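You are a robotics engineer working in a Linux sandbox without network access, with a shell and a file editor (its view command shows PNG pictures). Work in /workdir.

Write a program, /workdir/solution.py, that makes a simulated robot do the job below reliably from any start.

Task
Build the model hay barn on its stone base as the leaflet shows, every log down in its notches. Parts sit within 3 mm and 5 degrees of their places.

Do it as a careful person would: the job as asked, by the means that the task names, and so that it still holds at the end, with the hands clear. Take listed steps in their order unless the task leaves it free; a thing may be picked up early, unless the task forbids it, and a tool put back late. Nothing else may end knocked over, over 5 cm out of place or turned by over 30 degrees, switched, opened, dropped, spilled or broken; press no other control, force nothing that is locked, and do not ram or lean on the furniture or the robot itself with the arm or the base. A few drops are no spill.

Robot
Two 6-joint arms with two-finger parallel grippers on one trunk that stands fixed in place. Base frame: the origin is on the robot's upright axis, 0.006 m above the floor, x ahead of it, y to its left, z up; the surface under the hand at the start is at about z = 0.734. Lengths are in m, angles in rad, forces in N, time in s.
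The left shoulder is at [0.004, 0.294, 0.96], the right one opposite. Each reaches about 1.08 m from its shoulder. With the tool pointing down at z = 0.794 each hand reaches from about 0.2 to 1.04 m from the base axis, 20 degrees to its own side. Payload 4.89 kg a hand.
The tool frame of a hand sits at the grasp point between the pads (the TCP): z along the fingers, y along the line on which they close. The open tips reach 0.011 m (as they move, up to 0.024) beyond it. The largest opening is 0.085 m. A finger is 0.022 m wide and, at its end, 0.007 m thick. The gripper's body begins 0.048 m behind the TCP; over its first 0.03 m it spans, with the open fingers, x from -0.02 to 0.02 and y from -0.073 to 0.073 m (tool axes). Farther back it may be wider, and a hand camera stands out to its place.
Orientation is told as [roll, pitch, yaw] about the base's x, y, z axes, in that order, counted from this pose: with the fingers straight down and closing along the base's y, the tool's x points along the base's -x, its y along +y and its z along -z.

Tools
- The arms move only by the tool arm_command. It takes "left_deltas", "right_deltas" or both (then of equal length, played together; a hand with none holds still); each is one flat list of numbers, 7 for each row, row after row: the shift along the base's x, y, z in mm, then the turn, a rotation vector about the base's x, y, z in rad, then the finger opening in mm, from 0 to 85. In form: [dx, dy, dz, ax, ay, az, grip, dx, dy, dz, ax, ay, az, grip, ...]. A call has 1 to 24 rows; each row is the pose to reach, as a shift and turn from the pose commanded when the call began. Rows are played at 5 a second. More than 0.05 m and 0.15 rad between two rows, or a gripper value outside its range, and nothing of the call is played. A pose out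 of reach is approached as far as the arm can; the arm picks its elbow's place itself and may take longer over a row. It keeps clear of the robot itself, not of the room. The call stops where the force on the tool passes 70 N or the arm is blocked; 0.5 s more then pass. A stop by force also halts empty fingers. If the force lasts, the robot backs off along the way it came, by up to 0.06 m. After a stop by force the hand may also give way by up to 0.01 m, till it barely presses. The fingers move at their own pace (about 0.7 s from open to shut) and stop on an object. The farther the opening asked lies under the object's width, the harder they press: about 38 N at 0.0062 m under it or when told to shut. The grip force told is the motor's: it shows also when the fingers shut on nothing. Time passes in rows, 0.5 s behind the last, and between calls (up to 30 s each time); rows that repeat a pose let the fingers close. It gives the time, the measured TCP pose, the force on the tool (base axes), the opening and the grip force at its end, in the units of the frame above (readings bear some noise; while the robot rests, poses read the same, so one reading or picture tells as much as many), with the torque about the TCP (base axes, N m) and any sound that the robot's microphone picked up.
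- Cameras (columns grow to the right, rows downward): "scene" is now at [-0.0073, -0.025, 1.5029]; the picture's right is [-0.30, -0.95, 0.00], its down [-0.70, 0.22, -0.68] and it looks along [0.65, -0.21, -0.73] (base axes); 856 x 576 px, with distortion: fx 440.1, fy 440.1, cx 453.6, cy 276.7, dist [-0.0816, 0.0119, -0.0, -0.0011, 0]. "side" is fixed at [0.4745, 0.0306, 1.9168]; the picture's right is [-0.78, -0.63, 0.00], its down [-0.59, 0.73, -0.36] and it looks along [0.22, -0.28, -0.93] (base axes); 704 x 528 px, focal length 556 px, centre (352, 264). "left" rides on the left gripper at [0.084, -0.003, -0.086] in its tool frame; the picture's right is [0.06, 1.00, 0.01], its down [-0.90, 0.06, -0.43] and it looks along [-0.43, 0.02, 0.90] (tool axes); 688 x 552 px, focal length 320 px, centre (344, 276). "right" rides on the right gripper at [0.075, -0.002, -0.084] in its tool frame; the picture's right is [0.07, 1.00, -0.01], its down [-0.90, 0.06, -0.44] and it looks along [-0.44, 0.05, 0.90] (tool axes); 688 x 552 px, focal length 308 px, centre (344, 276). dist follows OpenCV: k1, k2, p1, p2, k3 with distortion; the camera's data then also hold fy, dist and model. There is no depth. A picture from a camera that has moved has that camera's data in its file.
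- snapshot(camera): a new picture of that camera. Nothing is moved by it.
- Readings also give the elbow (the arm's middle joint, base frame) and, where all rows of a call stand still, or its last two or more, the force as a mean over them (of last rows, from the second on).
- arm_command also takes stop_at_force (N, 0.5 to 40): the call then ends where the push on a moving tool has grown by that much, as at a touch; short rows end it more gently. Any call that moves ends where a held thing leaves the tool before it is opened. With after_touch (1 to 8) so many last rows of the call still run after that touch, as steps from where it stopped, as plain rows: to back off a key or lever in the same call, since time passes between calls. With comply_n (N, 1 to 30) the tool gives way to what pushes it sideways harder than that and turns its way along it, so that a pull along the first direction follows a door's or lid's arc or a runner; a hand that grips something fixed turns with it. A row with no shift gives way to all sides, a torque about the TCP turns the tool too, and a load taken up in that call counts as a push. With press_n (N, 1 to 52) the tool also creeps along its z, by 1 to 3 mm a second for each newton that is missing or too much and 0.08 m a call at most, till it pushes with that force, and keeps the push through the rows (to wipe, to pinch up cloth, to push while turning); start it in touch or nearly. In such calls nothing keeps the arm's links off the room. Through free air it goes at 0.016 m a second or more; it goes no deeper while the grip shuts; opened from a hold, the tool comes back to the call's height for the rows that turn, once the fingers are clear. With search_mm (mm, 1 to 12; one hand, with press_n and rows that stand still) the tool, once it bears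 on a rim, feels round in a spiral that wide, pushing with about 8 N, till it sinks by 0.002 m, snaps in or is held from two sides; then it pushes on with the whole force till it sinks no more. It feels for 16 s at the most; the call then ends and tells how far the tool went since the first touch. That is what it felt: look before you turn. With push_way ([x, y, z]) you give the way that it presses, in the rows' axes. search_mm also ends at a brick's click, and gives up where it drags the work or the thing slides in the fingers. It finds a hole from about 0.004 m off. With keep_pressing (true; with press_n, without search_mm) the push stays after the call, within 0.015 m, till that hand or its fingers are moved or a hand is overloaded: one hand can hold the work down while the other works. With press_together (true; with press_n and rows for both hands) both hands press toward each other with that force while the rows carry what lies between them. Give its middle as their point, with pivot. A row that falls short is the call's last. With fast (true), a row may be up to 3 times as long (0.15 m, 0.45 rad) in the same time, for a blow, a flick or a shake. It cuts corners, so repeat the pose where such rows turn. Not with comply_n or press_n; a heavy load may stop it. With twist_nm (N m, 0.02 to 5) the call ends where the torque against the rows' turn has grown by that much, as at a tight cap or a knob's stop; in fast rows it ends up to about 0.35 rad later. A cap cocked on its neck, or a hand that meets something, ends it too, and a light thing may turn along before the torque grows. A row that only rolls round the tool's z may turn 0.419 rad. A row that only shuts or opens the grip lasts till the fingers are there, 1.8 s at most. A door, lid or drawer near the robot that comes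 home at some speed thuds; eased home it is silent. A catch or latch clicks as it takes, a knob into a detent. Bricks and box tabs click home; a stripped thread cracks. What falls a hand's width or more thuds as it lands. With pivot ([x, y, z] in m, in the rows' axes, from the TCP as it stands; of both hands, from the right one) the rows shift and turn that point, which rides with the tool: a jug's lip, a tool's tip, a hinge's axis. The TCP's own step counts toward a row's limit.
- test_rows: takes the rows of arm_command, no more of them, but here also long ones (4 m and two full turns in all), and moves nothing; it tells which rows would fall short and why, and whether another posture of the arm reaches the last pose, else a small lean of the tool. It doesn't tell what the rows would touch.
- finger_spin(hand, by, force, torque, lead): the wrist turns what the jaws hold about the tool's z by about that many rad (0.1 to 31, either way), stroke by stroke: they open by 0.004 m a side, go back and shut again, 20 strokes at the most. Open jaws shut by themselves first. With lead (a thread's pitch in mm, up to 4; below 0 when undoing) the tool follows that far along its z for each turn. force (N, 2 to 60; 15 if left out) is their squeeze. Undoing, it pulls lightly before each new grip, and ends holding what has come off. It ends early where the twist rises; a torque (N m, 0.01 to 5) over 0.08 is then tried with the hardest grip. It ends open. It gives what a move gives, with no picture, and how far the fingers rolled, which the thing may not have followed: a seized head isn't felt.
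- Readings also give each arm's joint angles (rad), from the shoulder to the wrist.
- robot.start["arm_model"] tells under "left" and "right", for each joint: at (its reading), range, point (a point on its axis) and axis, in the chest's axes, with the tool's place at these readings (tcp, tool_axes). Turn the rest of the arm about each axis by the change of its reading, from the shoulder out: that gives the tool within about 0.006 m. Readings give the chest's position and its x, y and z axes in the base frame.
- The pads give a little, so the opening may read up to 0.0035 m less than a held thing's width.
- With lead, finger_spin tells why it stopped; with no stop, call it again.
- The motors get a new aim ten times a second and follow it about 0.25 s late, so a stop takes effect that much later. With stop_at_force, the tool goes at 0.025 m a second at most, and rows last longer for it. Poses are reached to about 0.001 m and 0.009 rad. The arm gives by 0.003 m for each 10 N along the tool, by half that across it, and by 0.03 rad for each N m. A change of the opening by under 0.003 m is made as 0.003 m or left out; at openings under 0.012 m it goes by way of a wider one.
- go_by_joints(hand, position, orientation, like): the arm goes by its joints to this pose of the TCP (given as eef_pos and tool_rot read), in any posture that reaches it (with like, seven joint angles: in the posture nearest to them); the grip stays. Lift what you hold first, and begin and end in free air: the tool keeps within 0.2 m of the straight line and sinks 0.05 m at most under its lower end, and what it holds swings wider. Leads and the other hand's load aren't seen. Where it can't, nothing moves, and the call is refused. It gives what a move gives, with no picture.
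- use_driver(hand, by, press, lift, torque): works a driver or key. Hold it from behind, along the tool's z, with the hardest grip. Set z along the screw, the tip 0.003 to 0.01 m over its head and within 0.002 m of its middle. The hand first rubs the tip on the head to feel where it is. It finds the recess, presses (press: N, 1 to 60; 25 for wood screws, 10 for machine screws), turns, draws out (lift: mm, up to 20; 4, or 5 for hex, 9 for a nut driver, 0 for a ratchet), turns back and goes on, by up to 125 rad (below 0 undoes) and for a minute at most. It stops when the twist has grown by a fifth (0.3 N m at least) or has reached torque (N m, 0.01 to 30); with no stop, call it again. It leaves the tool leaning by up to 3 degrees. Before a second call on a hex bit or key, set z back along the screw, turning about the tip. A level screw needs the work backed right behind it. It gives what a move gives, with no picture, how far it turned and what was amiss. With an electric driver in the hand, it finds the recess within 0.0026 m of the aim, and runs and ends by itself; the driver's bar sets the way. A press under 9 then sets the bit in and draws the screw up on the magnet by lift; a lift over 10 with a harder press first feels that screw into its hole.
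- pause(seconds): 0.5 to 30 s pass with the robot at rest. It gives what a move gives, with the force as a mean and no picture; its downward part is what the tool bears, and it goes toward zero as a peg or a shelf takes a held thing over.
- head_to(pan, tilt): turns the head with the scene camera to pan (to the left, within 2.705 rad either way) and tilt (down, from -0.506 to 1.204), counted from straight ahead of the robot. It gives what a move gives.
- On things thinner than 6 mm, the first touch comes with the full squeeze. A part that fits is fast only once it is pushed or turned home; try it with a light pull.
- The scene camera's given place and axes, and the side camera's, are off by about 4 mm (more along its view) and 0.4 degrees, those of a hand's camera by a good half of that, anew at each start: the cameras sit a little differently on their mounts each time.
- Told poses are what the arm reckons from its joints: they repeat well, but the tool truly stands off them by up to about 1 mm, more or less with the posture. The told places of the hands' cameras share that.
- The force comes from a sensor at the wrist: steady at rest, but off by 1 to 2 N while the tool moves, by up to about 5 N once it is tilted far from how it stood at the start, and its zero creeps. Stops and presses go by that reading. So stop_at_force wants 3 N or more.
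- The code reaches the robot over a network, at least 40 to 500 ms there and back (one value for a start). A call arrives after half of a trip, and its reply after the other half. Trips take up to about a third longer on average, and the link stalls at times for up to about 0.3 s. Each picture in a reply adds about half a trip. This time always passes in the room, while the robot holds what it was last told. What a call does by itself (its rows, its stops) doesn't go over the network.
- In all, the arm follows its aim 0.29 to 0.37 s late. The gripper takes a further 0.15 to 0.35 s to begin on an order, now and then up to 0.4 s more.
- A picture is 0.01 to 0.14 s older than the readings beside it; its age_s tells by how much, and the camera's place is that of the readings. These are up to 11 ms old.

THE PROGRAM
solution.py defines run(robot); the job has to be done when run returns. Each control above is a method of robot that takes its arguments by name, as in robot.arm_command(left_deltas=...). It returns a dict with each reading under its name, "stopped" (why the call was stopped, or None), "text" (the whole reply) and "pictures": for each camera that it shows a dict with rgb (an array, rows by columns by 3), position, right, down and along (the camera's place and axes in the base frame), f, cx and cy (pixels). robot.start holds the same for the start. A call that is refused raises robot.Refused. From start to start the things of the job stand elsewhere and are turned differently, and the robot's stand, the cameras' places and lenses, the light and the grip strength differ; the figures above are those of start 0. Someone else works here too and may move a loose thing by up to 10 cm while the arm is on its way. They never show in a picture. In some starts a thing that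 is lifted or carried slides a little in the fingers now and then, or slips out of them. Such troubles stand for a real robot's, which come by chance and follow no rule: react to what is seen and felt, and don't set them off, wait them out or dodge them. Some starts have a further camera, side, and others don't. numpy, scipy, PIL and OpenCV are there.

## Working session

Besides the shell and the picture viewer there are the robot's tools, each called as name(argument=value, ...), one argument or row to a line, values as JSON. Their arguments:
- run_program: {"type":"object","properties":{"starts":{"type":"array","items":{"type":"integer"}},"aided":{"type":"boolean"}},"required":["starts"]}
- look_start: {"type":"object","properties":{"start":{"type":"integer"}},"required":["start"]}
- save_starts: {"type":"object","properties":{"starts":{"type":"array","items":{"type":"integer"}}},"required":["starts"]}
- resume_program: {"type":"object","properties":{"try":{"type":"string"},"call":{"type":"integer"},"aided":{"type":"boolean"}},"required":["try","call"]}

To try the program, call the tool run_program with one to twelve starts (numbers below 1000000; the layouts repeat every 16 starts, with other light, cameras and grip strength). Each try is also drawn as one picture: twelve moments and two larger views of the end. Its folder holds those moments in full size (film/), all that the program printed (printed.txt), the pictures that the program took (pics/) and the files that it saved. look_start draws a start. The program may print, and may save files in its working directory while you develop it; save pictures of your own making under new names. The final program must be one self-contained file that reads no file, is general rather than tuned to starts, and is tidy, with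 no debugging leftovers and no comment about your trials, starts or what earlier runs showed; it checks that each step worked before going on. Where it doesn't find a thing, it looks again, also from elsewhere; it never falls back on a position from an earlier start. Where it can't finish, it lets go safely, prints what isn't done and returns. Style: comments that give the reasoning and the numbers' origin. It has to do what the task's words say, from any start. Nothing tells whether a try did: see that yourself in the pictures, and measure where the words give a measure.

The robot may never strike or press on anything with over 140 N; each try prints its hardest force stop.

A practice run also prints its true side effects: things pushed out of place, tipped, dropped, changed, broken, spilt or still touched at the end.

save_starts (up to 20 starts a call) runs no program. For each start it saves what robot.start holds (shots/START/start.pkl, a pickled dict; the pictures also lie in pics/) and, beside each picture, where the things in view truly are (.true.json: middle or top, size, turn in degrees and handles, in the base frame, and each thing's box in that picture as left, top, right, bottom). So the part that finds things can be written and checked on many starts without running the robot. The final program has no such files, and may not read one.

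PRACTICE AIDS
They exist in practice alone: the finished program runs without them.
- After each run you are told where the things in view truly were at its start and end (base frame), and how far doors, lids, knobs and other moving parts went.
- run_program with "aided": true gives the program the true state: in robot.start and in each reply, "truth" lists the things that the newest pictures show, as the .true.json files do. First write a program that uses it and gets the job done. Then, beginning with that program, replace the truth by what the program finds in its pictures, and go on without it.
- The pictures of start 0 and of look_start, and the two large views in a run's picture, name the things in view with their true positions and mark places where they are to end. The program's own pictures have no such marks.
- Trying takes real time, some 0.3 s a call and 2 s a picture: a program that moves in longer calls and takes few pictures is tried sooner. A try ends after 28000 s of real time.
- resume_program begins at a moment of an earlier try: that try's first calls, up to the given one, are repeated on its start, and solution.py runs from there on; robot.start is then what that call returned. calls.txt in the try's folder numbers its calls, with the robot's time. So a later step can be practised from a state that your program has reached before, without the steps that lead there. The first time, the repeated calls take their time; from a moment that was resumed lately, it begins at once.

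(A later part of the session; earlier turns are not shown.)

```bash
cd /workdir && cat src/50_plan.py
```

```text
# --------------------------------------------------------------------------
# Planning: which hand takes which part how, and along which way
# --------------------------------------------------------------------------

HOVER = 60.0   # lifted by this much, a part or a fingertip passes over a gable on the table
OVER_SEAT = 25.0


def hold_of(shape, face, offset):
    """How deep the fingertips may go (as y and z on the part) and how wide the part is between
    them.  They come from `face`, counted in quarter turns from the part's top, and end a few
    mm short of what the part may be lying on."""
    if shape is PANEL:
        return [((0, BOARD_TOP + 2.5), POLE_WIDTH), ((22 * face, BOARD_TOP / 2), BOARD_TOP),
                ((0, 4), PANEL_WIDTH)][abs(face)]
    height = gable_height(offset) if shape is GABLE else LOG
    return [((0, max(3.5, height - 28)), LOG), (((3.5 - LOG / 2) * face, height / 2), height),
            ((0, min(height - 6, 26)), LOG)][abs(face)]


class Grasp:
    """A way to hold a part: `offset` along it, the tool pitched along it (the
    camera's side up if above 0), or rolled across it to reach farther."""

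    def __init__(self, shape, face, offset, pitch, roll):
        tip, self.width = hold_of(shape, face, offset)
        self.face = face
        # 5 mm to spare on each side still lets a finger into the 20 mm between neighbours.
        self.opening = min(round(self.width * (1 + abs(roll) / 2) + 10), 85)
        self.cost = abs(offset) / 25 + abs(pitch) / (15 * DEG) + abs(roll) / (2.5 * DEG)
        # The pads bear 8 mm from their tips, and are 22 mm wide.
        pad = pose((offset, *tip), -X * face * np.pi / 2) @ pose(Z * (8 * np.cos(pitch) + 11 * abs(np.sin(pitch))))
        tool = turned(Y, np.pi + pitch) @ pose(Z * (8 - tip_reach(self.width)))
        # Rolled, the lower finger needs room.
        self.tool = pad @ pose(Z * (self.opening / 2 + 5) * abs(np.sin(roll)), X * roll) @ tool
        self.params = face, offset, round(pitch / DEG), round(roll / DEG)  # LOG_


@lru_cache(maxsize=None)
def grasps(shape, faces=(0,), rolls=(0,)):
    """The grasps of a part, the plainest first."""
    def offsets(face):
        # They keep off the notches and the panel's stones.  A gable that
        # lies flat has only the two horns beside its top notch to bear on.
        if shape is GABLE and face % 2:
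            return -12, 12
        half = {SHORT: (9, 18, 60), LONG: (20, 40, 84), GABLE: (18, 36, 60), PANEL: (14, 28)}[shape]
        return 0, *half, *np.negative(half)

    return sorted((Grasp(shape, face, offset, pitch * DEG, roll * DEG)
                   for face in faces for offset in offsets(face)
                   for pitch in range(-32, 49, 8) for roll in rolls), key=lambda grasp: grasp.cost)


def backed_off(T, distance):
    """A tool pose drawn back between the open fingers, as steeply upward as that allows."""
    return pose(distance * unit(Z - T[2, 1] * T[:3, 1])) @ T


def too_close(a, A, b, B, margin):
    if norm(apply(A, a.middle) - apply(B, b.middle)) > a.radius + b.radius + margin:
        return False
    relative = inv(B) @ A
    for one, other, T in ((a, b, relative), (b, a, inv(relative))):
        points = apply(T, one.points)
        points = points[((points > other.low - margin) & (points < other.high + margin)).all(1)]
        if len(points) and other.distance(points).min() < margin:
            return True
    return False


class Move:
    """One carry: an arm takes `part`, seen as being at pose `start`, and lets it go at pose `end`
    on the barn's `seat`.  Without a seat it is set down on the table, the right way up."""

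    def __init__(self, arm, grasp, part, start, end=None, seat=None):
        self.arm, self.grasp, self.part, self.start, self.end, self.seat = arm, grasp, part, start, end, seat

    def cost(self):
        strains = [self.arm.strain(T @ self.grasp.tool) for T in (self.start, self.end)]
        return (norm((self.end - self.start)[:3, 3]) / 250
                + sum(roll ** 2 / 8 + max(stretch - 780, 0) / 40 for stretch, roll in strains))


class Planner:
    def __init__(self, table, arms):
        self.table, self.arms = table, arms
        self.failed = []   # tool poses at which a grasp didn't work

    def other(self, arm):
        return self.arms[arm is self.arms[0]]

    def obstacles(self, but=None):
        table = self.table
        return [*table.standing()[::-1], (table.backdrop, table.top), *table.lying(but)]

    def is_clear(self, arm, T, opening, obstacles, margin, load=None):
        """Whether the hand at T, its load and the wrist keep off the table and the obstacles."""
        bodies = [(hand_shape(round(opening)), T)] + ([(load[0], T @ load[1])] if load else [])
        if any(apply(P, shape.corners)[:, 2].min() < self.table.height + margin for shape, P in bodies):
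            return False
        forearm, corner, outward = arm.wrist(T[:3, 3], T[:3, 2])
        links = np.array([0.8 * forearm + 0.2 * arm.shoulder, forearm, (forearm + corner) / 2,
                          corner - 25 * outward, corner + 50 * outward])
        room = 60 + margin   # the wrist's housings are 100 to 120 mm thick
        return links[:, 2].min() > self.table.height + room and not any(
            shape.distance(apply(inv(P), links)).min() < room
            or any(too_close(*body, shape, P, margin) for body in bodies) for shape, P in obstacles)

    def can_stand(self, arm, T, opening, obstacles, approach=HOVER):
        """Whether the hand can come down to T with its fingers open."""
        poses = [T, backed_off(T, approach / 3), backed_off(T, approach)]
        return (T[2, 2] < -0.5 and arm.reaches(T) and arm.reaches(poses[-1])
                and not any(norm((T - failed) * (40, 40, 40, 1)) < 6 for failed in self.failed)
                and all(self.is_clear(arm, P, opening, obstacles, 1.5) for P in poses))

    def is_covered(self, part):
        return any(too_close(part.shape, raised(part.T, lift), *other, -2.5)
                   for lift in (12, 28, 44, 60) for other in self.table.standing() + self.table.lying(part))

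    def seatings(self, shape):
        """The ways (cost, arm, grasp, the part's pose, seat) to put such a part on the barn now."""
        wanted, seats = self.table.next_step()
        barn, obstacles, found = self.table.barn, self.obstacles(), []
        # A panel on the roof's far side may be out of reach at its slope.  It is then held
        # flatter and let go with its upper edge on the gables; it tips the last bit by itself.
        edge = pose(-Y * PANEL_WIDTH / 2)
        ways = sorted(((grasp.cost + flatter / 4, grasp, edge @ turned(X, flatter * DEG) @ inv(edge))
                       for grasp in grasps(shape) for flatter in ((0, 7, 14, 21) if shape is PANEL else (0,))),
                      key=lambda way: way[0])
        for cost, grasp, tilt in ways if shape is wanted else ():
            # A much more awkward way is worse than setting the part down to take it anew.
            if found and cost > found[0][0] + 2.2:
                break
            found += [(cost, arm, grasp, T, seat) for arm in self.arms for seat in seats
                      for T in alike(shape, barn @ seat @ tilt)[:2]
                      if self.can_stand(arm, T @ grasp.tool, grasp.opening, obstacles, OVER_SEAT)]
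        return found

    def next_move(self):
        """What to carry next, or None if nothing can be done."""
        table = self.table
        shape = table.next_step()[0]
        free = [part for part in table.loose if not self.is_covered(part)]
        wanted = [part for part in table.loose if part.shape is shape]
        # What has fallen on or against the barn must go first.  If no wanted
        # part can be taken, it may help to clear away one of its neighbours.
        on_barn = [part for part in free if table.is_askew(part)
                   and any(too_close(part.shape, part.T, *piece, 6) for piece in table.standing())]
        beside = [part for part in free if any(part is not other and too_close(
            part.shape, part.T, other.shape, other.T, 22) for other in wanted)]
        for parts in (on_barn, [part for part in wanted if part in free], beside):
            move = parts and (self.straight_to_seat([part for part in parts if part.shape is shape])
                              or self.to_table(parts, (0,)) or self.to_table(parts, (1, -1, 2)))
            if move:
                return move
        return None

    def straight_to_seat(self, parts):
        if not parts:
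            return None
        # These parts are no obstacle to their own seating.
        loose, self.table.loose = self.table.loose, [p for p in self.table.loose if [p] != parts]
        seatings, self.table.loose = self.seatings(parts[0].shape), loose
        moves = [(cost, Move(arm, grasp, part, start, end, seat)) for cost, arm, grasp, end, seat in seatings
                 for part in parts for start in alike(part.shape, part.T)[:2]]
        return next((move for _, move in sorted(moves, key=lambda entry: entry[0] + entry[1].cost())
                     if self.can_take(move)), None)

    def can_take(self, move):
        return self.can_stand(move.arm, move.start @ move.grasp.tool, move.grasp.opening, self.obstacles(move.part))

    def to_table(self, parts, faces):
        """Any way to take one of these parts by one of these faces."""
        moves = [Move(arm, grasp, part, start)
                 for part in parts for grasp in grasps(part.shape, faces, (0, -10, 10, -18, 18, -26, 26))
                 for arm in sorted(self.arms, key=lambda arm: norm(arm.shoulder - part.middle))
                 for start in alike(part.shape, part.T)[:2]]
        for move in sorted(moves, key=lambda move: move.grasp.cost):
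            load = move.part.shape, inv(move.grasp.tool)
            if self.can_take(move) and (not move.grasp.face or self.meeting(move.arm, load, move.grasp.opening)):
                return move
        return None

    def free_spot(self, arm, face):
        """A pose on the table for the part in this hand, with `face` up; if
        possible one from which it can be taken straight to its seat."""
        table, (shape, held), obstacles = self.table, arm.load, self.obstacles()
        now = arm.aim @ held
        resting = turned(Z, np.arctan2(now[1, 0], now[0, 0])) @ turned(X, face * np.pi / 2)
        resting = raised(resting, -apply(resting, shape.corners)[:, 2].min())
        places = table.cells[::16, ::16].reshape(-1, 3)
        detour = norm(places - now[:3, 3], axis=1) + 0.5 * norm(places - table.barn[:3, 3], axis=1)
        takers = list(dict.fromkeys(way[1:3] for way in self.seatings(shape) if not face))[:2]
        for choosy in (bool(takers), False):
            for place, turn in itertools.product(places[np.argsort(detour)], sorted(range(-150, 181, 30), key=abs)):
                T = pose(place, Z * turn * DEG) @ resting
                if not (arm.reaches(T @ inv(held), 15) and table.on_top(apply(T, shape.corners), 45).all()):
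                    continue
                handy = [(taker, P @ grasp.tool, grasp.opening) for taker, grasp in takers
                         for P in alike(shape, T)[:2] if taker.reaches(P @ grasp.tool, 25)]
                if ((handy or not choosy) and not any(too_close(shape, T, *other, 25) for other in obstacles)
                        and self.can_stand(arm, raised(T, 2) @ inv(held), arm.width + 14, obstacles)
                        and (not choosy or any(self.can_stand(*way, obstacles) for way in handy))):
                    return T
        return None

    def meeting(self, giver, load, opening):
        """A part that lay on its side or back is turned up by passing it to the other hand, which
        takes it from its top.  Returns that hand's grasp, its tool pose on the part, and a pose for
        the part at which the two hands come from above left and above right; or None."""
        (shape, held), taker, obstacles = load, self.other(giver), self.obstacles()
        giving = inv(held)
        middle = np.mean([arm.shoulder for arm in self.arms], 0) + 500 * X
        cells = self.table.cells[::24, ::24].reshape(-1, 3)
        places = sorted((cell + Z * height for cell in cells[self.table.on_top(cells, 110)]
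                         for height in (80, 130, 190) if norm((cell - middle)[:2]) < 280),
                        key=lambda place: place[2] + 0.3 * norm((place - middle)[:2]))
        pairs = ((grasp, P @ grasp.tool) for grasp in grasps(shape) for P in alike(shape))
        fitting = ((grasp, taking) for grasp, taking in pairs if -0.7 < giving[:3, 2] @ taking[:3, 2] < 0.3
                   and not any(too_close(hand_shape(opening), giving @ pose(-Z * a),
                                         hand_shape(grasp.opening), taking @ pose(-Z * b), 6)
                               for a, b in ((0, 0), (0, 25), (25, 0))))
        for grasp, taking in itertools.islice(fitting, 4):
            up, left = -unit(giving[:3, 2] + taking[:3, 2]), giver.sign * unit(taking[:3, 2] - giving[:3, 2])
            between = pose(shape.middle)
            between[:3, :3] = np.column_stack([np.cross(left, up), left, up])
            for place, turn in itertools.product(places, (0, -25, 25)):
                T = pose(place, Z * turn * DEG) @ inv(between)
                if (giver.reaches(T @ giving, 40) and taker.reaches(T @ taking, 40)
                        and self.is_clear(giver, T @ giving, opening, obstacles, 20, load)
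                        and self.is_clear(taker, T @ taking, grasp.opening, obstacles, 20)):
                    return grasp, taking, T
        return None

    def lookout(self, point, height):
        """The nearer arm, and a pose for it, well clear of everything, from which to look at a point."""
        arm = min(self.arms, key=lambda arm: norm(arm.shoulder - point))
        for back in range(20, 400, 20):
            T = arm.viewpoint(np.array([*point[:2], self.table.height]), height, back)
            if self.is_clear(arm, T, 85, self.obstacles(), 60):
                break
        return arm, T

    def way(self, arm, goal, opening):
        """Tool poses to the goal, or None: a straight line, lifted or drawn toward the robot
        where something is in the way.  A load is carried low, so that it can't fall far."""
        other, step = self.other(arm), 30 if arm.load else 40
        obstacles = self.obstacles() + [(hand_shape(round(other.width)), other.aim)]
        obstacles += [(other.load[0], other.aim @ other.load[1])] if other.load else []
        ends = arm.aim, goal
        if arm.load:
            ends = [raised(T, min(arm.aim[2, 3], goal[2, 3]) - T[2, 3]) for T in ends]
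        line = arm.line(*ends, step)[:-1]
        detours = sorted(itertools.product((0, 30, 60, 110), range(0, 330, 15)), key=lambda d: 3 * d[0] + d[1])

        def aside(T, back, up):
            return arm.drawn_in(pose(Z * up - back * self.table.top[:3, 0]) @ T)

        needed = []
        for T in line:
            # Near its two ends a way can't keep farther off than they are.
            margin = min(14, *(0.4 * norm((T - end)[:2, 3]) for end in ends))
            needed.append(next((d for d in detours if self.is_clear(
                arm, aside(T, *d), max(opening, arm.width), obstacles, margin, arm.load)), None))
            if needed[-1] is None:
                return None
        # The arm cuts corners, so a detour begins a step early and is ramped.
        needed = np.array([(0, (arm.aim - ends[0])[2, 3]), *needed, (0, (goal - ends[1])[2, 3])])
        index = np.arange(len(needed))
        ramp = step * np.maximum(abs(index[:, None] - index) - 1, 0)
        needed = (needed - ramp[..., None]).max(1)
        corners = [arm.aim, *(aside(T, *d) for T, d in zip([ends[0], *line, ends[1]], needed)), goal]
        return [T for A, B in zip(corners, corners[1:]) if norm(A - B) > 0.01
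                for T in arm.line(A, B, 1.2 * step)] + [goal]
```

```bash
cd /workdir && cat src/60_job.py
```

```text
# --------------------------------------------------------------------------
# The job
# --------------------------------------------------------------------------

TOUCH = 4.0       # N: just over the noise of a moving wrist sensor, and too little to shift the base
IN_PLACE = 2.2    # the task allows 3 mm; the rest is left for the error of measuring
LOOKOUT = 260.0   # from this height a hand's camera has a part and its surroundings in view
PATIENCE = 120    # steps of work; the barn takes 17 to 25 when nothing goes wrong


class Setback(Exception):
    """A step didn't work out.  With `place`, things there have to be looked at anew."""

    def __init__(self, message, place=None):
        super().__init__(message)
        self.place = place


class Builder:
    def __init__(self, robot):
        self.robot = robot
        self.arms = [Arm(robot, "left"), Arm(robot, "right")]
        self.table = self.planner = None
        self.grasps = {}         # how each arm last took hold of a part
        self.doubts = []         # places that have to be looked at anew
        self.tries = Counter()   # how often each seat has been tried

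    # ---- moving about

    def go(self, arm, goal, opening=None):
        opening = arm.opening if opening is None else opening
        way = self.planner.way(arm, goal, opening)
        arrived = way and arm.follow(way, opening)
        self.check_load(arm)
        if not arrived:
            raise Setback(f"the {arm.side} arm didn't get through")

    def travel(self, arm, goal, opening=None):
        self.park(self.planner.other(arm))
        self.go(arm, goal, opening)

    def park(self, arm):
        if norm(arm.aim - arm.rest) > 20:
            self.go(arm, arm.rest)

    def check_load(self, arm):
        if arm.load and arm.width < BOARD_TOP / 2:
            (shape, held), arm.load = arm.load, None
            LOG_("drop at", desc(arm.tool), "barn", desc(inv(self.table.barn) @ arm.tool))
            raise Setback(f"a {shape.name} slipped out", apply(arm.tool @ held, shape.middle))

    # ---- finding things

    def head_picture(self, pan):
        self.robot.head_to(pan=pan, tilt=0.8)
        return self.robot.snapshot(camera="scene")["pictures"]["scene"]

    def survey(self):
        """Find the table and the base.  Returns whether that worked."""
        for arm in self.arms:
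            calibrated = arm.calibrate()
            arm.move(arm.rest)
            if not (calibrated or arm.calibrate()):
                print(f"the {arm.side} camera doesn't make out its fingers; going by its told place")
        for pan in (-0.2, 0.1, -0.5):
            picture = self.head_picture(pan)
            self.table = Table(picture)
            self.planner = Planner(self.table, self.arms)
            if self.find_barn():
                self.table.align(picture)
                self.table.observe(self.table.head_view(picture))
                return True
            for arm in self.arms:
                self.park(arm)
        return False

    def look_at(self, point):
        arm, T = self.planner.lookout(point, LOOKOUT)
        self.travel(arm, T, opening=85)
        return arm, arm.look(self.table)

    def find_barn(self):
        """Measure from above where the barn stands.  Returns whether it was found."""
        table = self.table
        view = self.look_at(table.barn[:3, 3])[1]
        near = grid((27, 3), (27, 3), (20, 5), FIXED, FIXED, (4 * DEG, 2 * DEG))
        # Someone may have moved it by up to 10 cm.
        for moves in ([near], [grid((112, 4), (112, 4), FIXED, FIXED, FIXED, (30 * DEG, 3 * DEG)), near]):
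            T = table.barn
            for batch in moves:
                T = best_of(view, table.built, T, batch)
            T, support = fit([view], table.built, T, (3, 3, 5, 0.002, 0.002, 0.03), reach=(5, 3, 2))
            LOG_("base", desc(T), round(support, 2))
            if support > 0.65:
                table.barn = level(T)
                return True
        return False

    def take_stock(self):
        """See every part from near, and look all over the table for any that are still missing."""
        table, seen_from = self.table, []
        cells = table.cells
        spots = [cells[int(i * len(cells)), int(j * cells.shape[1])]
                 for j in (0.87, 0.62, 0.38, 0.13) for i in (0.75, 0.47, 0.18)]
        while True:
            coarse = [part.middle for part in table.loose if part.grain > 1.6]
            to_see = [place for place in coarse if all(norm((place - p)[:2]) > 40 for p in seen_from)]
            if to_see:
                # From left to right, so that each arm comes out only once.
                first = max(to_see, key=lambda place: place[1])
                place = np.mean([place for place in to_see if norm(place - first) < 250], 0)
                place = first if any(norm(place - p) < 40 for p in seen_from) else place
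            elif table.missing() and spots:
                place = spots.pop(0)
            else:
                return
            seen_from.append(place)
            puzzling = table.observe(self.look_at(place)[1])
            LOG_("stock", place, len(coarse), len(table.loose), puzzling)
            for odd in puzzling:
                if table.missing() and not to_see and norm((odd - place)[:2]) < 220:
                    self.study(odd)

    def study(self, place):
        """Find out how things lie round a place, however they may have fallen."""
        arm, view = self.look_at(place)
        views, middle = [view], arm.aim
        for shift in (X, Y, -X, -Y):
            self.go(arm, arm.drawn_in(middle @ pose(45 * shift)))
            views.append(arm.look(self.table))
        self.table.sort_out(views, place)
        LOG_("studied", place, len(self.table.loose), len(self.table.built), [s.name for s in self.table.missing()])

    def see_part(self, view, part):
        """Measure a loose part from near.  Returns whether the picture bears it out."""
        shape, others, found = part.shape, self.planner.obstacles(part), []
        askew = self.table.is_askew(part)
        spread = (3, 3, 1.5, 0.05, 0.02, 0.03) if askew else (3, 3, 0.5, 0.003, 0.003, 0.03)
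        moves = grid((8, 1), (4, 1)) if askew else grid((36, 1), (14, 1), FIXED, FIXED, FIXED, (3 * DEG, DEG))
        frame = along(part.middle, part.T[:3, 0])
        # From afar a log on its side looks much like one that is the right way up.
        for roll in (0, np.pi / 2) if shape in LOGS else (0,):
            pieces = [(shape, inv(frame) @ part.T @ rolled(shape, roll))]
            T, support = fit([view], pieces, best_of(view, pieces, frame, moves, others), spread, others, reach=(4, 3, 2))
            found.append((support, T @ pieces[0][1]))
        support, T = max(found, key=lambda entry: entry[0])
        LOG_(" pick", askew, desc(inv(part.T) @ T), [round(entry[0], 2) for entry in found])
        if support > 0.62:
            part.T, part.grain = Part(shape, T).T, 0.0
        return support > 0.62

    def see_load(self, arm):
        """Measure how the part sits in the fingers, where it may have slid or swung.  Returns the picture."""
        (shape, held), others = arm.load, self.table.standing()
        view = arm.look(self.table)
        pads = pose(Z * (tip_reach(arm.width) - 8))
        pieces = [(shape, inv(pads) @ held)]
        slid = grid((12, 1), FIXED, (14, 2), FIXED, (12 * DEG, 2 * DEG))
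        crooked = grid(FIXED, FIXED, (14, 2), (28 * DEG, 4 * DEG), (36 * DEG, 3 * DEG))
        lengthwise = np.array([pose(shift * held[:3, 0]) for shift in range(-100, 101)])
        for moves, roll in (([slid], 0.01), ([crooked, lengthwise, crooked, slid], 0.05)):
            T = view.tool @ pads
            for batch in moves:
                T = best_of(view, pieces, T, batch, others)
            T, support = fit([view], pieces, T, (2, 0.5, 2, roll, 0.04, 0.01), others)
            LOG_("  held", desc(inv(held) @ inv(view.tool) @ T @ pieces[0][1]), round(support, 2), round(arm.width, 1))
            if support > 0.65:
                arm.load = shape, inv(view.tool) @ T @ pieces[0][1]
                return view
        arm.grip(0)
        self.check_load(arm)
        raise Setback(f"the {shape.name} can't be made out in the fingers")

    def see_barn(self, view, others):
        """Measure the base, and the uppermost parts, which may lean a little since the notches have
        play.  Returns the barn's pose as these parts tell it, and the shift that would set them upright."""
        table = self.table
        standing, upper = table.standing(), max(len(table.built) - 3, 0)
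        T = best_of(view, table.built, table.barn, grid((4, 1), (4, 1), FIXED, FIXED, FIXED, (DEG, DEG)), others)
        top, support = fit([view], table.built[upper:], T, (2, 2, 0.7, 0.001, 0.001, 0.02), standing[:upper] + others)
        base, base_support = fit([view], table.built[:1], table.barn, (1.5, 1.5, 0.5, 0.001, 0.001, 0.01),
                                 standing[1:] + others, reach=(4, 3, 2))
        in_sight = len(view.edges(BASE, base, standing[1:] + others)[0]) > 80
        LOG_("  base", desc(inv(table.barn) @ base)[[0, 1, 2, 5]], round(base_support, 2), in_sight, "lean", desc(inv(base) @ top)[[0, 1, 2, 5]], round(support, 2))
        if support < 0.5:
            raise Setback("the barn doesn't look as it should", table.barn[:3, 3])
        if not in_sight or base_support < 0.6:
            return top, np.zeros(3)
        table.barn = level(base)
        return top, (base - top)[:3, 3] * (1, 1, 0)

    # ---- taking a part

    def close_on(self, arm, goal, grasp, shape):
        """Go the last bit to the goal and shut the fingers, or else come back."""
        start = arm.aim
        if arm.move(goal, step=5, stop_at_force=TOUCH + 1):
            arm.grip(0)
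            LOG_("  gripped", arm.reply["clock"], round(arm.width, 1), arm.force)
            # The pads give by up to 3.5 mm.
            if arm.width > BOARD_TOP / 2 and abs(arm.width - grasp.width) < 5:
                self.grasps[arm] = grasp
                return
            arm.grip(max(grasp.opening, min(arm.width + 6, 85)))
        arm.move(start, step=10)
        self.planner.failed.append(goal)
        raise Setback(f"the fingers didn't get hold of the {shape.name}", goal[:3, 3])

    def pick(self, move):
        arm, grasp, table, shape = move.arm, move.grasp, self.table, move.part.shape
        planned = move.start @ grasp.tool
        hover, obstacles = backed_off(planned, HOVER), self.planner.obstacles(move.part)
        # Wide open, the fingers hide less of the part.
        wide = max(grasp.opening, 70 if self.planner.is_clear(arm, hover, 70, obstacles, 4) else 0)
        self.travel(arm, hover, wide)
        view = arm.look(table)
        if not self.see_part(view, move.part):
            table.loose.remove(move.part)
            table.observe(view)
            self.planner.failed.append(planned)
            moved = not table.missing() and not any(move.part.overlaps(part) for part in table.loose)
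            table.loose = [part for part in table.loose if not move.part.overlaps(part)]
            raise Setback(f"the {shape.name} doesn't lie as it did", None if moved else move.part.middle)
        table.observe(view)
        goal = min(alike(shape, move.part.T), key=lambda T: norm(turn_between(T, move.start))) @ grasp.tool
        if norm(turn_between(goal, planned)) > 10 * DEG or not arm.reaches(goal, -4) or not self.planner.is_clear(
                arm, goal, grasp.opening, self.planner.obstacles(move.part), 0.5):
            raise Setback(f"the {shape.name} needs another grasp")
        arm.move(backed_off(goal, HOVER - 8), opening=grasp.opening)
        self.close_on(arm, goal, grasp, shape)
        table.loose = [part for part in table.loose if part is not move.part]
        arm.load = shape, inv(grasp.tool)
        arm.move(arm.drawn_in(raised(goal, HOVER)), step=15)
        self.check_load(arm)
        self.see_load(arm)

    def hand_over(self, giver):
        """Pass a part that was taken by its side or back to the other hand.  Returns that arm."""
        taker, shape, opening = self.planner.other(giver), giver.load[0], self.grasps[giver].opening
        plan = self.planner.meeting(giver, giver.load, opening)
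        if plan is None:
            raise Setback(f"the {shape.name} can't be passed on as it is held")
        grasp, taking, T = plan
        LOG_(" hand over", grasp.params, desc(T))
        self.travel(giver, T @ inv(giver.load[1]))
        self.go(taker, T @ taking @ pose(-Z * HOVER), grasp.opening)
        self.see_load(giver)
        goal = giver.tool @ giver.load[1] @ taking
        if too_close(hand_shape(opening), giver.tool, hand_shape(grasp.opening), goal, 2):
            raise Setback(f"the {shape.name} has slid too far to be passed on")
        taker.move(goal @ pose(-Z * 35), step=10)
        self.close_on(taker, goal, grasp, shape)
        giver.grip(opening)
        giver.load, taker.load = None, (shape, inv(taking))
        giver.move(giver.aim @ pose(-Z * HOVER), step=10)
        self.park(giver)
        self.see_load(taker)
        return taker

    # ---- putting it down

    def lower(self, arm, goal, way):
        """Come down along `way` till the part bears, slowly over the last bit."""
        near, beyond = pose(-14 * way) @ goal, pose(2.5 * way) @ goal
        arm.play(arm.line(arm.aim, near, 4) + arm.line(near, beyond, 1.5), stop_at_force=TOUCH)
        self.check_load(arm)

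    def let_go(self, arm, distance):
        arm.grip(self.grasps[arm].opening)
        arm.load = None
        arm.settle()
        arm.move(arm.drawn_in(backed_off(arm.aim, distance)), step=10)

    def set_down(self, arm):
        shape, held = arm.load
        spot = self.planner.free_spot(arm, self.grasps[arm].face)
        if spot is None:
            raise Setback(f"there is no room to set the {shape.name} down")
        self.travel(arm, raised(spot @ inv(held), HOVER))
        try:
            self.see_load(arm)
        except Setback:
            # The table is then found by touch alone.
            if not arm.load:
                raise
        self.lower(arm, spot @ inv(arm.load[1]), -Z)
        LOG_("  put", desc(spot), desc(inv(spot) @ arm.tool @ arm.load[1]), arm.force)
        self.let_go(arm, HOVER)
        part = Part(shape, spot)
        if not self.see_part(arm.look(self.table), part):
            raise Setback(f"the {shape.name} didn't stay as it was set down", part.middle)
        self.table.loose.append(part)

    def seat(self, move):
        arm, table, shape = move.arm, self.table, move.part.shape
        inner, top, down = inv(table.barn) @ move.end, table.barn, -(table.barn @ move.seat)[:3, 2]

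        def tool_at(height):
            return pose(-height * down) @ top @ inner @ inv(arm.load[1])

        def too_high():
            return off_place(shape, arm.tool @ arm.load[1], top @ inner)[2]

        self.travel(arm, arm.drawn_in(tool_at(OVER_SEAT)))
        for attempts_left in (2, 1, 0):
            view = self.see_load(arm)
            top, upright = self.see_barn(view, [(shape, view.tool @ arm.load[1])])
            if not (arm.reaches(tool_at(0), -8) and self.planner.is_clear(
                    arm, tool_at(0), move.grasp.opening, self.planner.obstacles(), 0)):
                raise Setback(f"the {shape.name} has slid too far in the fingers")
            self.lower(arm, tool_at(0), down)
            LOG_("  down", desc(inv(top @ inner) @ arm.tool @ arm.load[1]), arm.force)
            if too_high() > 2.5:
                # It may only have slid down in the fingers on the way.
                self.see_load(arm)
            if 2.5 < too_high() < 2 * NOTCH_DEPTH and shape is not PANEL:
                # Caught on a notch's bevel: pushed gently and free to give way, it slides in.
                arm.play([arm.aim] * 8, press_n=8, comply_n=1, push_way=down.tolist())
                arm.settle()
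                self.check_load(arm)
                LOG_("  push", desc(inv(top @ inner) @ arm.tool @ arm.load[1]), arm.force)
            # One that is well inside its notches drops the rest of the way when it is let go.
            if too_high() < (2.8 if attempts_left else 1.5 * NOTCH_DEPTH):
                break
            arm.move(tool_at(OVER_SEAT), step=10)
        else:
            raise Setback(f"the {shape.name} doesn't go down", table.barn[:3, 3])
        # With the part still in hand, the walls under it are set upright.
        shift = (tool_at(0)[:3, 3] + upright - arm.tool[:3, 3]) * (1, 1, 0)
        if shape is not PANEL and norm(shift) > 0.6:
            arm.play([pose(shift.clip(-2, 2)) @ arm.aim] * 2)
        self.let_go(arm, OVER_SEAT)
        self.tries[id(move.seat)] += 1
        self.check_seat(arm.look(table), shape, move.seat)

    def check_seat(self, view, shape, seat):
        """Count a part as built if the picture shows it in its seat, else as loose."""
        table = self.table
        top, upright = self.see_barn(view, [(shape, table.barn @ seat)])
        T = best_of(view, [(shape, SAME)], top @ seat, grid((8, 1), (2, 1)), table.standing())
        T, support = fit([view], [(shape, SAME)], T, (2, 2, 3, 0.02, 0.04, 0.02), table.standing(), reach=(6, 3, 2))
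        error = off_place(shape, T, pose(upright) @ top @ seat).max()
        LOG_("  done", desc(inv(pose(upright) @ top @ seat) @ T), round(support, 2), round(error, 1))
        if support < 0.62:
            raise Setback(f"the {shape.name} isn't in its seat", table.barn[:3, 3])
        # Laying it a third time wouldn't better a part that is just within the task's measure.
        if error > (IN_PLACE if self.tries[id(seat)] < 2 else 3):
            table.loose.append(Part(shape, T))
            raise Setback(f"the {shape.name} is {error:.1f} mm off its place")
        table.built.append((shape, seat))

    # ---- the whole barn

    def work(self):
        """Do the most pressing thing.  Returns whether there is more to do."""
        table = self.table
        loaded = [arm for arm in self.arms if arm.load]
        if loaded:
            self.set_down(loaded[0])
        elif self.doubts:
            place = self.doubts.pop()
            if norm(place - table.barn[:3, 3]) < 5:
                self.find_barn()
            self.study(place)
        elif table.next_step() is None:
            return False
        else:
            self.take_stock()
            if table.missing():
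                self.study(table.barn[:3, 3])
            move = self.planner.next_move()
            if move is None:
                return False
            LOG_(move.part.shape.name, move.arm.side, move.grasp.params, move.start[:2, 3].round(), "seat" if move.seat is not None else "table", move.arm.reply["clock"])
            self.pick(move)
            if move.seat is not None:
                self.seat(move)
            else:
                self.set_down(self.hand_over(move.arm) if move.grasp.face else move.arm)
        return True

    def build(self):
        for _ in range(PATIENCE):
            try:
                if not self.work():
                    return
            except Setback as setback:
                print(setback)
                self.doubts += [] if setback.place is None else [setback.place]


def run(robot):
    builder = Builder(robot)
    builder.survey()
    builder.build()
    for arm in builder.arms:
        builder.park(arm)
    print("built", len(builder.table.built) - 1)
```

```bash
cd /workdir && cat dev/wrap.py dev/slip.py dev/ed.py dev/lg.sh dev/dv.py dev/plan.py mk.sh; ls; ls tries 2>/dev/null | tail -20
```

```text
import pickle as _pk, time as _time, traceback as _tb
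np.set_printoptions(precision=1,suppress=True,linewidth=170)
def desc(T): return np.r_[T[:3,3],Rotation.from_matrix(T[:3,:3]).as_euler('xyz',degrees=True)]
_log=[];_views=[]
def LOG_(*a): _log.append(' '.join(str(x) for x in a))
_print=print
def print(*a): LOG_('!!',*a);_print(*[str(x)[:50] for x in a[:2]])
def _state(tb): return dict(top=tb.top.copy(),low=tb.low,high=tb.high,barn=tb.barn.copy(),backdrop=[s.corners for s in tb.backdrop.solids],loose=[(q.shape.name,q.T,q.grain) for q in tb.loose],built=[(s.name,T) for s,T in tb.built])
def _rec(v,tb,colours,opening,load,side):
    p=dict(v.picture);p['rgb']=cv2.imencode('.png',p['rgb'])[1]
    _views.append(dict(picture=p,camera=v.camera,tool=v.tool,colours=colours,opening=opening,side=side,load=load and (load[0].name,load[1]),table=_state(tb) if hasattr(tb,'loose') else None));LOG_(f'      [view {len(_views)-1} {side}]')
_look=Arm.look
def _look2(self,table):
    v=_look(self,table);_rec(v,table,self.colours,self.width,self.load,self.side);return v
Arm.look=_look2
_obs=Table.observe
def _obs2(self,view,*a,**k):
    if view.tool is None:_rec(view,self,self.head_colours,0,None,'head')
    return _obs(self,view,*a,**k)
Table.observe=_obs2
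class _Spy:
    def __init__(s,r): s.r=r;s.n=0
    def __getattr__(s,k):
        f=getattr(s.r,k)
        if k in('start','Refused'): return f
        def g(**kw):
            d=f(**kw);s.n+=1;st=d.get('stopped') or ''
            extra=[l for l in d['text'].split('\n') if not l.startswith(('clock','left_','right_','chest','head pan','taken')) and 'changed by as much' not in l and 'joints allow' not in l and l.strip()]
            if extra: LOG_('    call',s.n,d.get('clock'),d.get('left_grip_width'),d.get('right_grip_width'),' | '.join(extra)[:400])
            return d
        return g
_run=run
def run(robot):
    t=_time.process_time()
    try: _run(_Spy(robot))
    except Exception: LOG_(_tb.format_exc());_print(_tb.format_exc()[-700:])
    LOG_('cpu',_time.process_time()-t)
    open('log.txt','w').write('\n'.join(_log)+'\n')
    for i in range(0,len(_views),10): _pk.dump(_views[i:i+10],open(f'views{i//10:02d}.pkl','wb'))

# dev only: opens the fingers part way through some carries
_g0=_Spy.__getattr__;_S=dict(rng=None,arm=None,n=0)
_go=Builder.go
def _go2(self,arm,goal,opening=None):
    if _S['rng'] is None:_S['rng']=np.random.default_rng(int(abs(self.robot.start['left_eef_pos'][1])*1e4)+SEED)
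    _S['arm']=(arm,self.table) if arm.load and _S['rng'].random()<PSLIP and _S['n']<NSLIP else None
    try: return _go(self,arm,goal,opening)
    finally:_S['arm']=None
Builder.go=_go2
def _g1(s,k):
    f=_g0(s,k)
    if k!='arm_command' or not _S['arm']: return f
    def g(**kw):
        arm,tb=_S['arm'];key=arm.side+'_deltas';rows=np.reshape(kw[key],(-1,7));_S['arm']=None;_S['n']+=1
        k=int(_S['rng'].integers(int(len(rows)*LATE),max(len(rows)-2,int(len(rows)*LATE)+1)));rows=rows[:k+3];rows[k:,6]=min(arm.width+25,85)
        f(**{key:rows.ravel().tolist()});d=f(**{key:[0]*7*2});d['stopped']='forced';LOG_('FORCED',k);return d
    return g
_Spy.__getattr__=_g1
SEED,PSLIP,NSLIP,LATE=0,0.4,8,0.3
def sub(f,a,b,n=1):
    s=open(f).read(); assert a in s,(f,a); open(f,'w').write(s.replace(a,b,n))
def between(f,a,b,new):
    s=open(f).read(); i=s.index(a); j=s.index(b,i) if b else len(s); open(f,'w').write(s[:i]+new+s[j:])
G,V,A,T,P,J=['/workdir/src/'+n+'.py' for n in ('10_geometry','20_vision','30_arm','40_table','50_plan','60_job')]
# lg.sh run  -> log without views and gaps
grep -v "\[view\| gap " runs/$1/log.txt | sed 's/  */ /g; s/np.float64//g; s/np.float32//g; s/array//g' | cut -c1-${2:-150}
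import glob, json, pickle, sys, os, time
exec(''.join(open(f).read() for f in sorted(glob.glob('/workdir/src/*.py'))))
np.set_printoptions(precision=2,suppress=True,linewidth=170)
def loadpk(f):
    return list(pickle.load(open(f,'rb'))['pictures'].items())[0]
def loadpng(f):
    p=json.load(open(f[:-4]+'.json')); p['rgb']=cv2.imread(f)[...,::-1].copy(); return p
def toolT(d,h):
    T=pose(np.array(d[h+'_eef_pos'])*1000); T[:3,:3]=Rotation.from_euler('xyz',d[h+'_tool_rot']).as_matrix()@np.diag([-1.,1,-1]); return T
def mounts(s):
    d=pickle.load(open(f'/workdir/shots/{s}/start.pkl','rb'))
    return {h:inv(toolT(d,h))@camera_pose(d['pictures'][h]) for h in ('left','right')}
def mkview(p,mount,opening=85):
    C=camera_pose(p); return View(p,C,tool=C@inv(mount),opening=opening)
def draw(view,items,scale=2,res=True):
    im=cv2.resize(view.picture['rgb'][...,::-1],None,fx=scale,fy=scale,interpolation=cv2.INTER_CUBIC)
    cs,_=cv2.findContours(cv2.resize((~view.clear).astype(np.uint8),None,fx=scale,fy=scale,interpolation=0),cv2.RETR_LIST,cv2.CHAIN_APPROX_SIMPLE)
    cv2.drawContours(im,cs,-1,(255,0,255),1)
    for i,(s,T) in enumerate(items):
        m=view.match(s,T,2,items[:i]+items[i+1:]); r=m.misses(T)
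        for q,e,w in zip(view.project(apply(T,m.points)),r,m.weight):
            cv2.circle(im,tuple(np.rint(((q+.5)*scale-.5)*8).astype(int).tolist()),8 if scale>1 else 4,(255,128,0) if w<.1 else (0,255,0) if abs(e)<.9 else (0,0,255),-1,cv2.LINE_AA,3)
    return im
def flatpose(x,y,z,yaw): return pose((x,y,z),Z*yaw*DEG)
def desc(T): return np.r_[T[:3,3],Rotation.from_matrix(T[:3,:3]).as_euler('xyz',degrees=True)]
SH={'short log':SHORT,'long log':LONG,'gable':GABLE,'roof panel':PANEL,'barn base':BASE}
def truth(s):
    th={}
    for f in glob.glob(f'/workdir/shots/{s}/pics/*.true.json'):
        for t in json.load(open(f))['things']: th[(t['name'],tuple(t['centre']))]=t
    return [(SH[t['name']],flatpose(t['centre'][0]*1000,t['centre'][1]*1000,t['foot_top_z'][0]*1000,t['yaw'])) for t in th.values()]
STARTS=sorted(int(x) for x in os.listdir('/workdir/shots'))
COL={'short log':(255,0,0),'long log':(0,0,255),'gable':(0,255,0),'roof panel':(255,0,255)}
def drawmap(view,tb,scale=1):
    im=cv2.resize(view.picture['rgb'][...,::-1],None,fx=scale,fy=scale,interpolation=cv2.INTER_CUBIC)
    for sh,T in [(p.shape,p.T) for p in tb.loose]+tb.standing()+[(tb.backdrop,tb.top)]:
        for q in view.edges(sh,T)[1]: cv2.circle(im,tuple(np.rint((q+.5)*scale-.5).astype(int).tolist()),0,COL.get(sh.name,(0,255,255)),-1)
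    c=tb.cells
    for q in view.project(np.vstack([c[0],c[-1],c[:,0],c[:,-1]]))[::3].clip(-1e4,1e4): cv2.circle(im,tuple(np.rint(q*scale).astype(int).tolist()),1,(255,255,255),-1)
    return im
def score(tb,th):
    miss=[];err=[0];used=[]
    for sh,T in th:
        if sh is BASE: continue
        c=[p for p in tb.loose if p.shape is sh and norm(p.T[:2,3]-T[:2,3])<25]
        if c: err.append(norm(c[0].T[:2,3]-T[:2,3]));used.append(c[0])
        else: miss.append((sh.name,T[:2,3].round().tolist()))
    return f"n {[sum(p.shape is s for p in tb.loose) for s in (SHORT,LONG,GABLE,PANEL)]} err med {np.median(err):.1f} max {max(err):.1f} miss {miss}"
def LOG_(*a): print(*a)
SH['stone base']=BASE
def mktable(d):
    tb=Table.__new__(Table);tb.top,tb.low,tb.high,tb.barn=d['top'],d['low'],d['high'],d['barn'];tb.backdrop=Shape('b',[Convex(c) for c in d['backdrop']],10.)
    tb.built=[(SH[n],T) for n,T in d['built']];tb.loose=[Part(SH[n],T,g) for n,T,g in d['loose']];return tb
def rec(run,i):
    d=pickle.load(open(glob.glob(f'/workdir/runs/{run}/views{i//10:02d}.pkl')[0],'rb'))[i%10];d['picture']['rgb']=cv2.imdecode(d['picture']['rgb'],1)
    return View(d['picture'],d['camera'],d['colours'],d['tool'],d['opening']),mktable(d['table']),d
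exec(open('/workdir/dev/dv.py').read())
class Fake:
    def __init__(s): s.start=pickle.load(open('/workdir/shots/0/start.pkl','rb'))
    def snapshot(s,camera): return s.start
arms=[Arm(Fake(),h) for h in ('left','right')]
def load(k):
    d=pickle.load(open(f'/workdir/dev/lay/{k}.pkl','rb'));tb=Table.__new__(Table)
    d['backdrop'][0]=d['backdrop'][0]-7.5*X
    tb.top,tb.low,tb.high,tb.barn=d['top'],d['low'],d['high'],d['barn'];tb.backdrop=Shape('b',[Convex(c) for c in d['backdrop']],10.);tb.built=[(BASE,SAME)]
    tb.loose=[Part(SH[n],T,1) for n,T in d['loose']];return tb
def simulate(tb,ways=True):
    pl=Planner(tb,arms);out=[]
    for a in arms: a.aim=a.rest;a.load=None
    def go(a,T,op,park=True):
        o=pl.other(a)
        if park and norm(o.aim-o.rest)>1: go(o,o.rest,o.width,False)
        if ways:
            w=pl.way(a,T,op)
            if w is None: out.append('**NOWAY**')
            elif max(norm((A-B)[:3,3]) for A,B in zip([a.aim]+w,w))>50 or max(norm(turn_between(A,B)) for A,B in zip([a.aim]+w,w))>.15: out.append('**ROW**')
        a.aim=T;a.width=op
    for n in range(40):
        if tb.next_step() is None: break
        t=time.time();m=pl.next_move();t=time.time()-t
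        if m is None:
            shape,seats=tb.next_step()
            out.append(f'**FAIL {shape.name} seatings={len(pl.seatings(shape))} {[desc(p.T).round().tolist() for p in tb.loose if p.shape is shape]}**');break
        a,g,sh=m.arm,m.grasp,m.part.shape
        go(a,backed_off(m.start@g.tool,HOVER),g.opening);tb.loose.remove(m.part);a.load=sh,inv(g.tool);a.width=g.width
        out.append(sh.name[0]+a.side[0].upper()+('' if g.params==(0,0,0,0) else '(%d,%d,%d,%d)'%g.params)+('>' if m.seat is None else '')+(f'[{t:.0f}s]' if t>3 else ''))
        if g.face:
            g2,taking,T=pl.meeting(a,a.load,g.opening);b=pl.other(a);out[-1]+='H(%d,%d,%d,%d)'%g2.params+str((T[:3,3]-Z*tb.height).round())
            go(a,T@g.tool,g.width);go(b,T@taking@pose(-Z*HOVER),g2.opening,False);b.aim=T@taking;a.aim=a.aim@pose(-Z*HOVER);a.load=None;b.load=sh,inv(taking);b.width=g2.width;a,g=b,g2
        if m.seat is None:
            S=pl.free_spot(a,0);go(a,raised(S@inv(a.load[1]),HOVER),g.width);tb.loose.append(Part(sh,S,1))
        else:
            tilt=np.degrees(np.arccos(min(1,m.end[:3,2]@(tb.barn@m.seat)[:3,2])));out[-1]+=f'/{tilt:.0f}' if tilt>1 else ''
            go(a,pose(25*(tb.barn@m.seat)[:3,2])@m.end@g.tool,g.width);tb.built.append((sh,m.seat))
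        a.load=None;a.width=g.opening
    return ' '.join(out)
if __name__=='__main__':
    for k in map(int,sys.argv[1:]) if sys.argv[1:] else range(16):
        t=time.time();print(k,simulate(load(k)),round(time.time()-t,1),flush=True)
cat src/*.py dev/wrap.py $1 > solution.py; python -m py_compile solution.py; date
__pycache__
dev
ls_start.py
mk.sh
mont.py
pics
plot_layouts.py
runs
shots
solution.py
src
src_v1
start0
v
```

```bash
cd /workdir && ls runs | tail -12; ls runs/011_start5; sh dev/lg.sh 011_start5 170 | tail -50; cat plot_layouts.py | head -40
```

```text
010_start1
010_start12
010_start15
010_start3
010_start4
010_start5
010_start6
010_start9
011_start15
011_start3
011_start4
011_start5
calls.txt
film
film.png
log.txt
pics
printed.txt
solution.py
views00.pkl
views01.pkl
views02.pkl
views03.pkl
views04.pkl
views05.pkl
views06.pkl
views07.pkl
views08.pkl
views09.pkl
views10.pkl
views11.pkl
views12.pkl
views13.pkl
stock [1089.3 -514.7 747.9] 3 4 []
gable left (0, 0, -24, 0) [865. 395.] seat 777.2
 pick False [ 0.6 0. 0.1 -0. -0.1 0.1] [0.98]
 gripped 799.3 22.0 [ 0.7 0.8 -0. ]
 held [-0.3 -0. 0.2 -0.1 -0.1 0.1] 0.92 22.0
 held [-0.1 -0.1 0. -0.1 0. -0. ] 0.88 22.0
 base [ 0.5 0.3 -0.2 0. ] 0.82 True lean [-0.5 0. -0.4 0.5] 0.91
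 down [ 0.1 -0.3 -0.3 -0.1 -0.2 0. ] [0.5 0.7 3. ]
 base [-0.2 -0.1 -0.1 0. ] 0.78 True lean [-0.1 -0.2 -0.4 0.5] 0.91
 done [ 0.6 -0. -0.4 -0. -0.2 -0. ] 0.94 0.6
stock [1091.3 338.9 745.9] 3 3 []
stock [1004.8 2.6 745.7] 3 3 []
stock [1089.3 -514.7 747.9] 3 3 []
long log right (0, 0, -32, 0) [1089. -515.] seat 835.8
 pick False [-0.2 0.5 0.6 -0. -0. 0. ] [0.94, 0.68]
 gripped 847.8 22.0 [ 0.1 -0.2 0.8]
 held [ 0.1 -0. 0.6 -0.2 -0.2 -0.1] 0.74 22.0
 held [ 0.1 0. -0. 0. -0.1 -0. ] 0.83 22.0
 base [-0. -0. 0. -0.] 0.0 False lean [0.2 0.3 0.8 0.2] 0.89
 down [ 0. -0.6 0.1 -0. 0.1 -0.2] [0.3 0. 2.5]
 base [-0. -0. 0. -0.] 0.0 False lean [0.1 0.3 0.7 0.2] 0.9
 done [ 0. -0.1 0.2 -0.1 0. -0.2] 0.84 0.3
stock [1091.3 338.9 745.9] 2 2 []
stock [1004.8 2.6 745.7] 2 2 []
roof panel left (0, 14, 48, -10) [1005. 3.] table 881.0
 pick False [ 1.8 2. -0.4 0. -0. -0.3] [0.87]
 gripped 895.5 12.3 [-1.6 -3.6 4.7]
 held [ -6.7 -2.6 -14.7 0.2 2.2 -0.2] 0.67 12.0
 held [-2.2 -0.1 0.6 -0.2 -1.1 0.1] 0.55 12.0
 held [-1.6 -0.2 -0.7 -0. 0.1 -0. ] 0.61 12.0
 put [ 819.9 155.9 737. 0. 0. -167.6] [-0.9 -0.2 -2.2 -0.1 0.2 0.1] [ 0.5 0.7 -1.6]
 pick False [ 7.2 -1.3 -0.9 -0. -0.1 -0.1] [0.89]
stock [1091.3 338.9 745.9] 1 2 []
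roof panel left (0, 0, 0, 0) [813. 156.] seat 931.1
 pick False [-2.8 -0.5 -0.8 0.1 0. 0.1] [0.93]
 gripped 944.2 12.0 [0.2 0.4 1.3]
 held [ 0.7 0. -0.3 -0. -0.2 0.1] 0.89 12.0
 held [-0.5 -0. 0. -0. -0.1 0. ] 0.96 12.0
 base [-0. -0. 0. -0.] 0.0 False lean [-1.1 0.1 -0.2 0.3] 0.94
 down [ 0.3 -0.1 -1.2 -0.1 -0.1 -0.3] [0.6 0.5 0.6]
 base [-1.7 1. -0.1 -0.2] 0.94 False lean [ 0.8 -1. -0.3 0.5] 0.91
 done [-0.6 0. -0.9 0. 0.1 -0.4] 0.88 1.1
stock [1091.3 338.9 745.9] 1 1 []
roof panel left (0, 0, -24, -26) [1091. 339.] table 964.6
 pick False [ 1.2 0.8 -0.9 -0.1 0. -0.2] [0.74]
 gripped 977.7 0.0 [0.1 1.3 2.5]
!! the fingers didn't get hold of the roof panel
studied [1082.1 338.2 776.4] 1 17 []
!! built 16
cpu 63.78710524700001
import pickle, json, glob, numpy as np, cv2
tiles=[]
for s in range(16):
    th={}
    for f in glob.glob(f'shots/{s}/pics/*.true.json'):
        for t in json.load(open(f))['things']: th[(t['name'],tuple(t['centre']))]=t
    im=np.full((330,500,3),255,np.uint8)
    P=lambda x,y:(int((0.7-y)*310),int((1.25-x)*310))
    for y0 in (.42,-.42): cv2.circle(im,P(.06,y0),int(.925*310),(200,200,200),1)
    far=[]
    for t in th.values():
        a=np.radians(t['yaw']);u=np.array([np.cos(a),np.sin(a)]);v=np.array([-u[1],u[0]]);c=np.array(t['centre'][:2])
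        pts=np.array([P(*(c+i*u*t['size'][0]/2+j*v*t['size'][1]/2)) for i,j in((1,1),(1,-1),(-1,-1),(-1,1))])
        cv2.polylines(im,[pts],True,{'barn base':(0,0,0),'gable':(0,160,0),'long log':(0,0,200),'short log':(200,0,0),'roof panel':(150,0,150)}[t['name']],1,cv2.LINE_AA)
        d=[np.hypot(c[0]-.06,c[1]-y0) for y0 in (.42,-.42)]
        if min(d)>.9: far.append((t['name'][:5],round(float(min(d)),3)))
        if t['name']=='barn base': b=(t['centre'],t['yaw'],np.round(d,3))
    d=pickle.load(open(f'shots/{s}/start.pkl','rb'))
    print(s,len(th),b,far,len(d['pictures']),[ (d['pictures'][k]['rgb'].shape[:2],d['pictures'][k]['f'], 'dist' in d['pictures'][k]) for k in ('left','right','scene')])
    cv2.putText(im,str(s),(5,20),0,.7,(0,0,0),2); cv2.rectangle(im,(0,0),(499,329),(0,0,0)); tiles.append(im)
cv2.imwrite('v/lay.png',np.vstack([np.hstack(tiles[i*4:i*4+4]) for i in range(4)]))
```

```bash
cd /workdir && export OMP_NUM_THREADS=1; (timeout 550 python dev/plan.py 0 1 2 3 4 5 6 7 > /tmp/p1.txt 2>&1 &) ; timeout 550 python dev/plan.py 8 9 10 11 12 13 14 15 > /tmp/p2.txt 2>&1; sleep 20; cat /tmp/p1.txt /tmp/p2.txt
```

```text
0 sR sR lL lL sR sR lR lR sR sR lR lR gR gL lR(0,0,0,-10)> lR rR rL(0,0,-8,0) 16.9
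1 sR sR lL lL sR sR lR lL sR(0,0,-24,0) sR(0,9,40,0)> sR lR lR gL gL lR rL rL(0,0,-32,0) 17.4
2 sR sR lR lR sR sR lR lR sR sR lR lR gR gL lR rR rL(0,0,-16,0) 13.0
3 sR sR lL lL sR sL lR lR sR sR(0,-18,-8,0) lR lR gL gL lR(0,0,0,-10)> lR rR rL 13.9
4 sR sR lR lR sR sR lR lR sR sR(0,60,32,0)> sR lR lR gL gL(0,0,-16,0) lR rR rL(0,0,-24,0) 10.7
5 sL sR lL lR sL sR lR lR(0,0,-8,0) sR sR(0,0,-32,0) lL lL(0,-20,-24,0) gL gL(0,0,-24,0) lR(0,0,-32,0) rL(0,28,32,-10)> rL rL(0,0,-24,-26)> rL(0,0,48,0)/14 10.8
6 sR sR lR lL sR sR(0,-9,0,0) lR lL sR sR(0,0,0,10)> sR lL lR gL gL lR rR(0,0,-16,0) rL(0,0,-16,18)> rL 15.3
7 sR sR lR lL sR sR lR lR sR sR(0,0,-16,0) lR lR gL gL lR(0,0,-8,0) rR rL(0,0,-8,0) 13.5
8 sL sR lR lR sR sR(0,-9,0,0) lR lR sR sR(0,0,-8,0) lR lR gL gL(0,0,-8,0) lR rR rL(0,0,-32,0) 12.8
9 sR sL lR lL sR sL lR lR sR sR lR lR gL gL lR rR rL(0,0,-24,-10)> rL 17.8
10 sL sL lR lL sL sL lL lR sR sR(0,0,-16,0) lR lR gR gL lR(0,0,-16,0) rL rL 15.3
11 sL sL lR lR sR sR lR lL sR(0,0,-8,0) sR(0,0,-8,0) lR lR(0,0,-24,0) gL gL lR(0,-40,-16,0)> lR rR rL(0,0,-24,0) 13.4
12 sL sR lR lR sR sR lL lR sR sR lL lR(0,-40,-8,0) gL gL(0,0,-8,0) lR(0,0,48,0)> lR rR(0,0,-8,0) rL(0,0,-32,10)> rL 13.8
13 sR sL lR lR sR sR lR lR sR sR(0,0,-8,0) lR lR(0,40,16,0)> lR gL gR lR rR rL(0,0,-24,0)> rR 12.0
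14 sL sR lR lR sR sR lR lR sR sR lR lR gL gL lR rR rL(0,0,-16,0) 13.1
15 sR sR lR lR sR sR lR lR sR sR(0,-18,-16,0) lR(0,0,-8,0) lL(0,0,-8,0) gL(0,0,-8,0) gR(0,0,-24,0) lR(0,0,0,-10)> lR rR(0,0,-16,0) rL(0,0,-32,0)> rR(0,0,-32,0) 10.6
```

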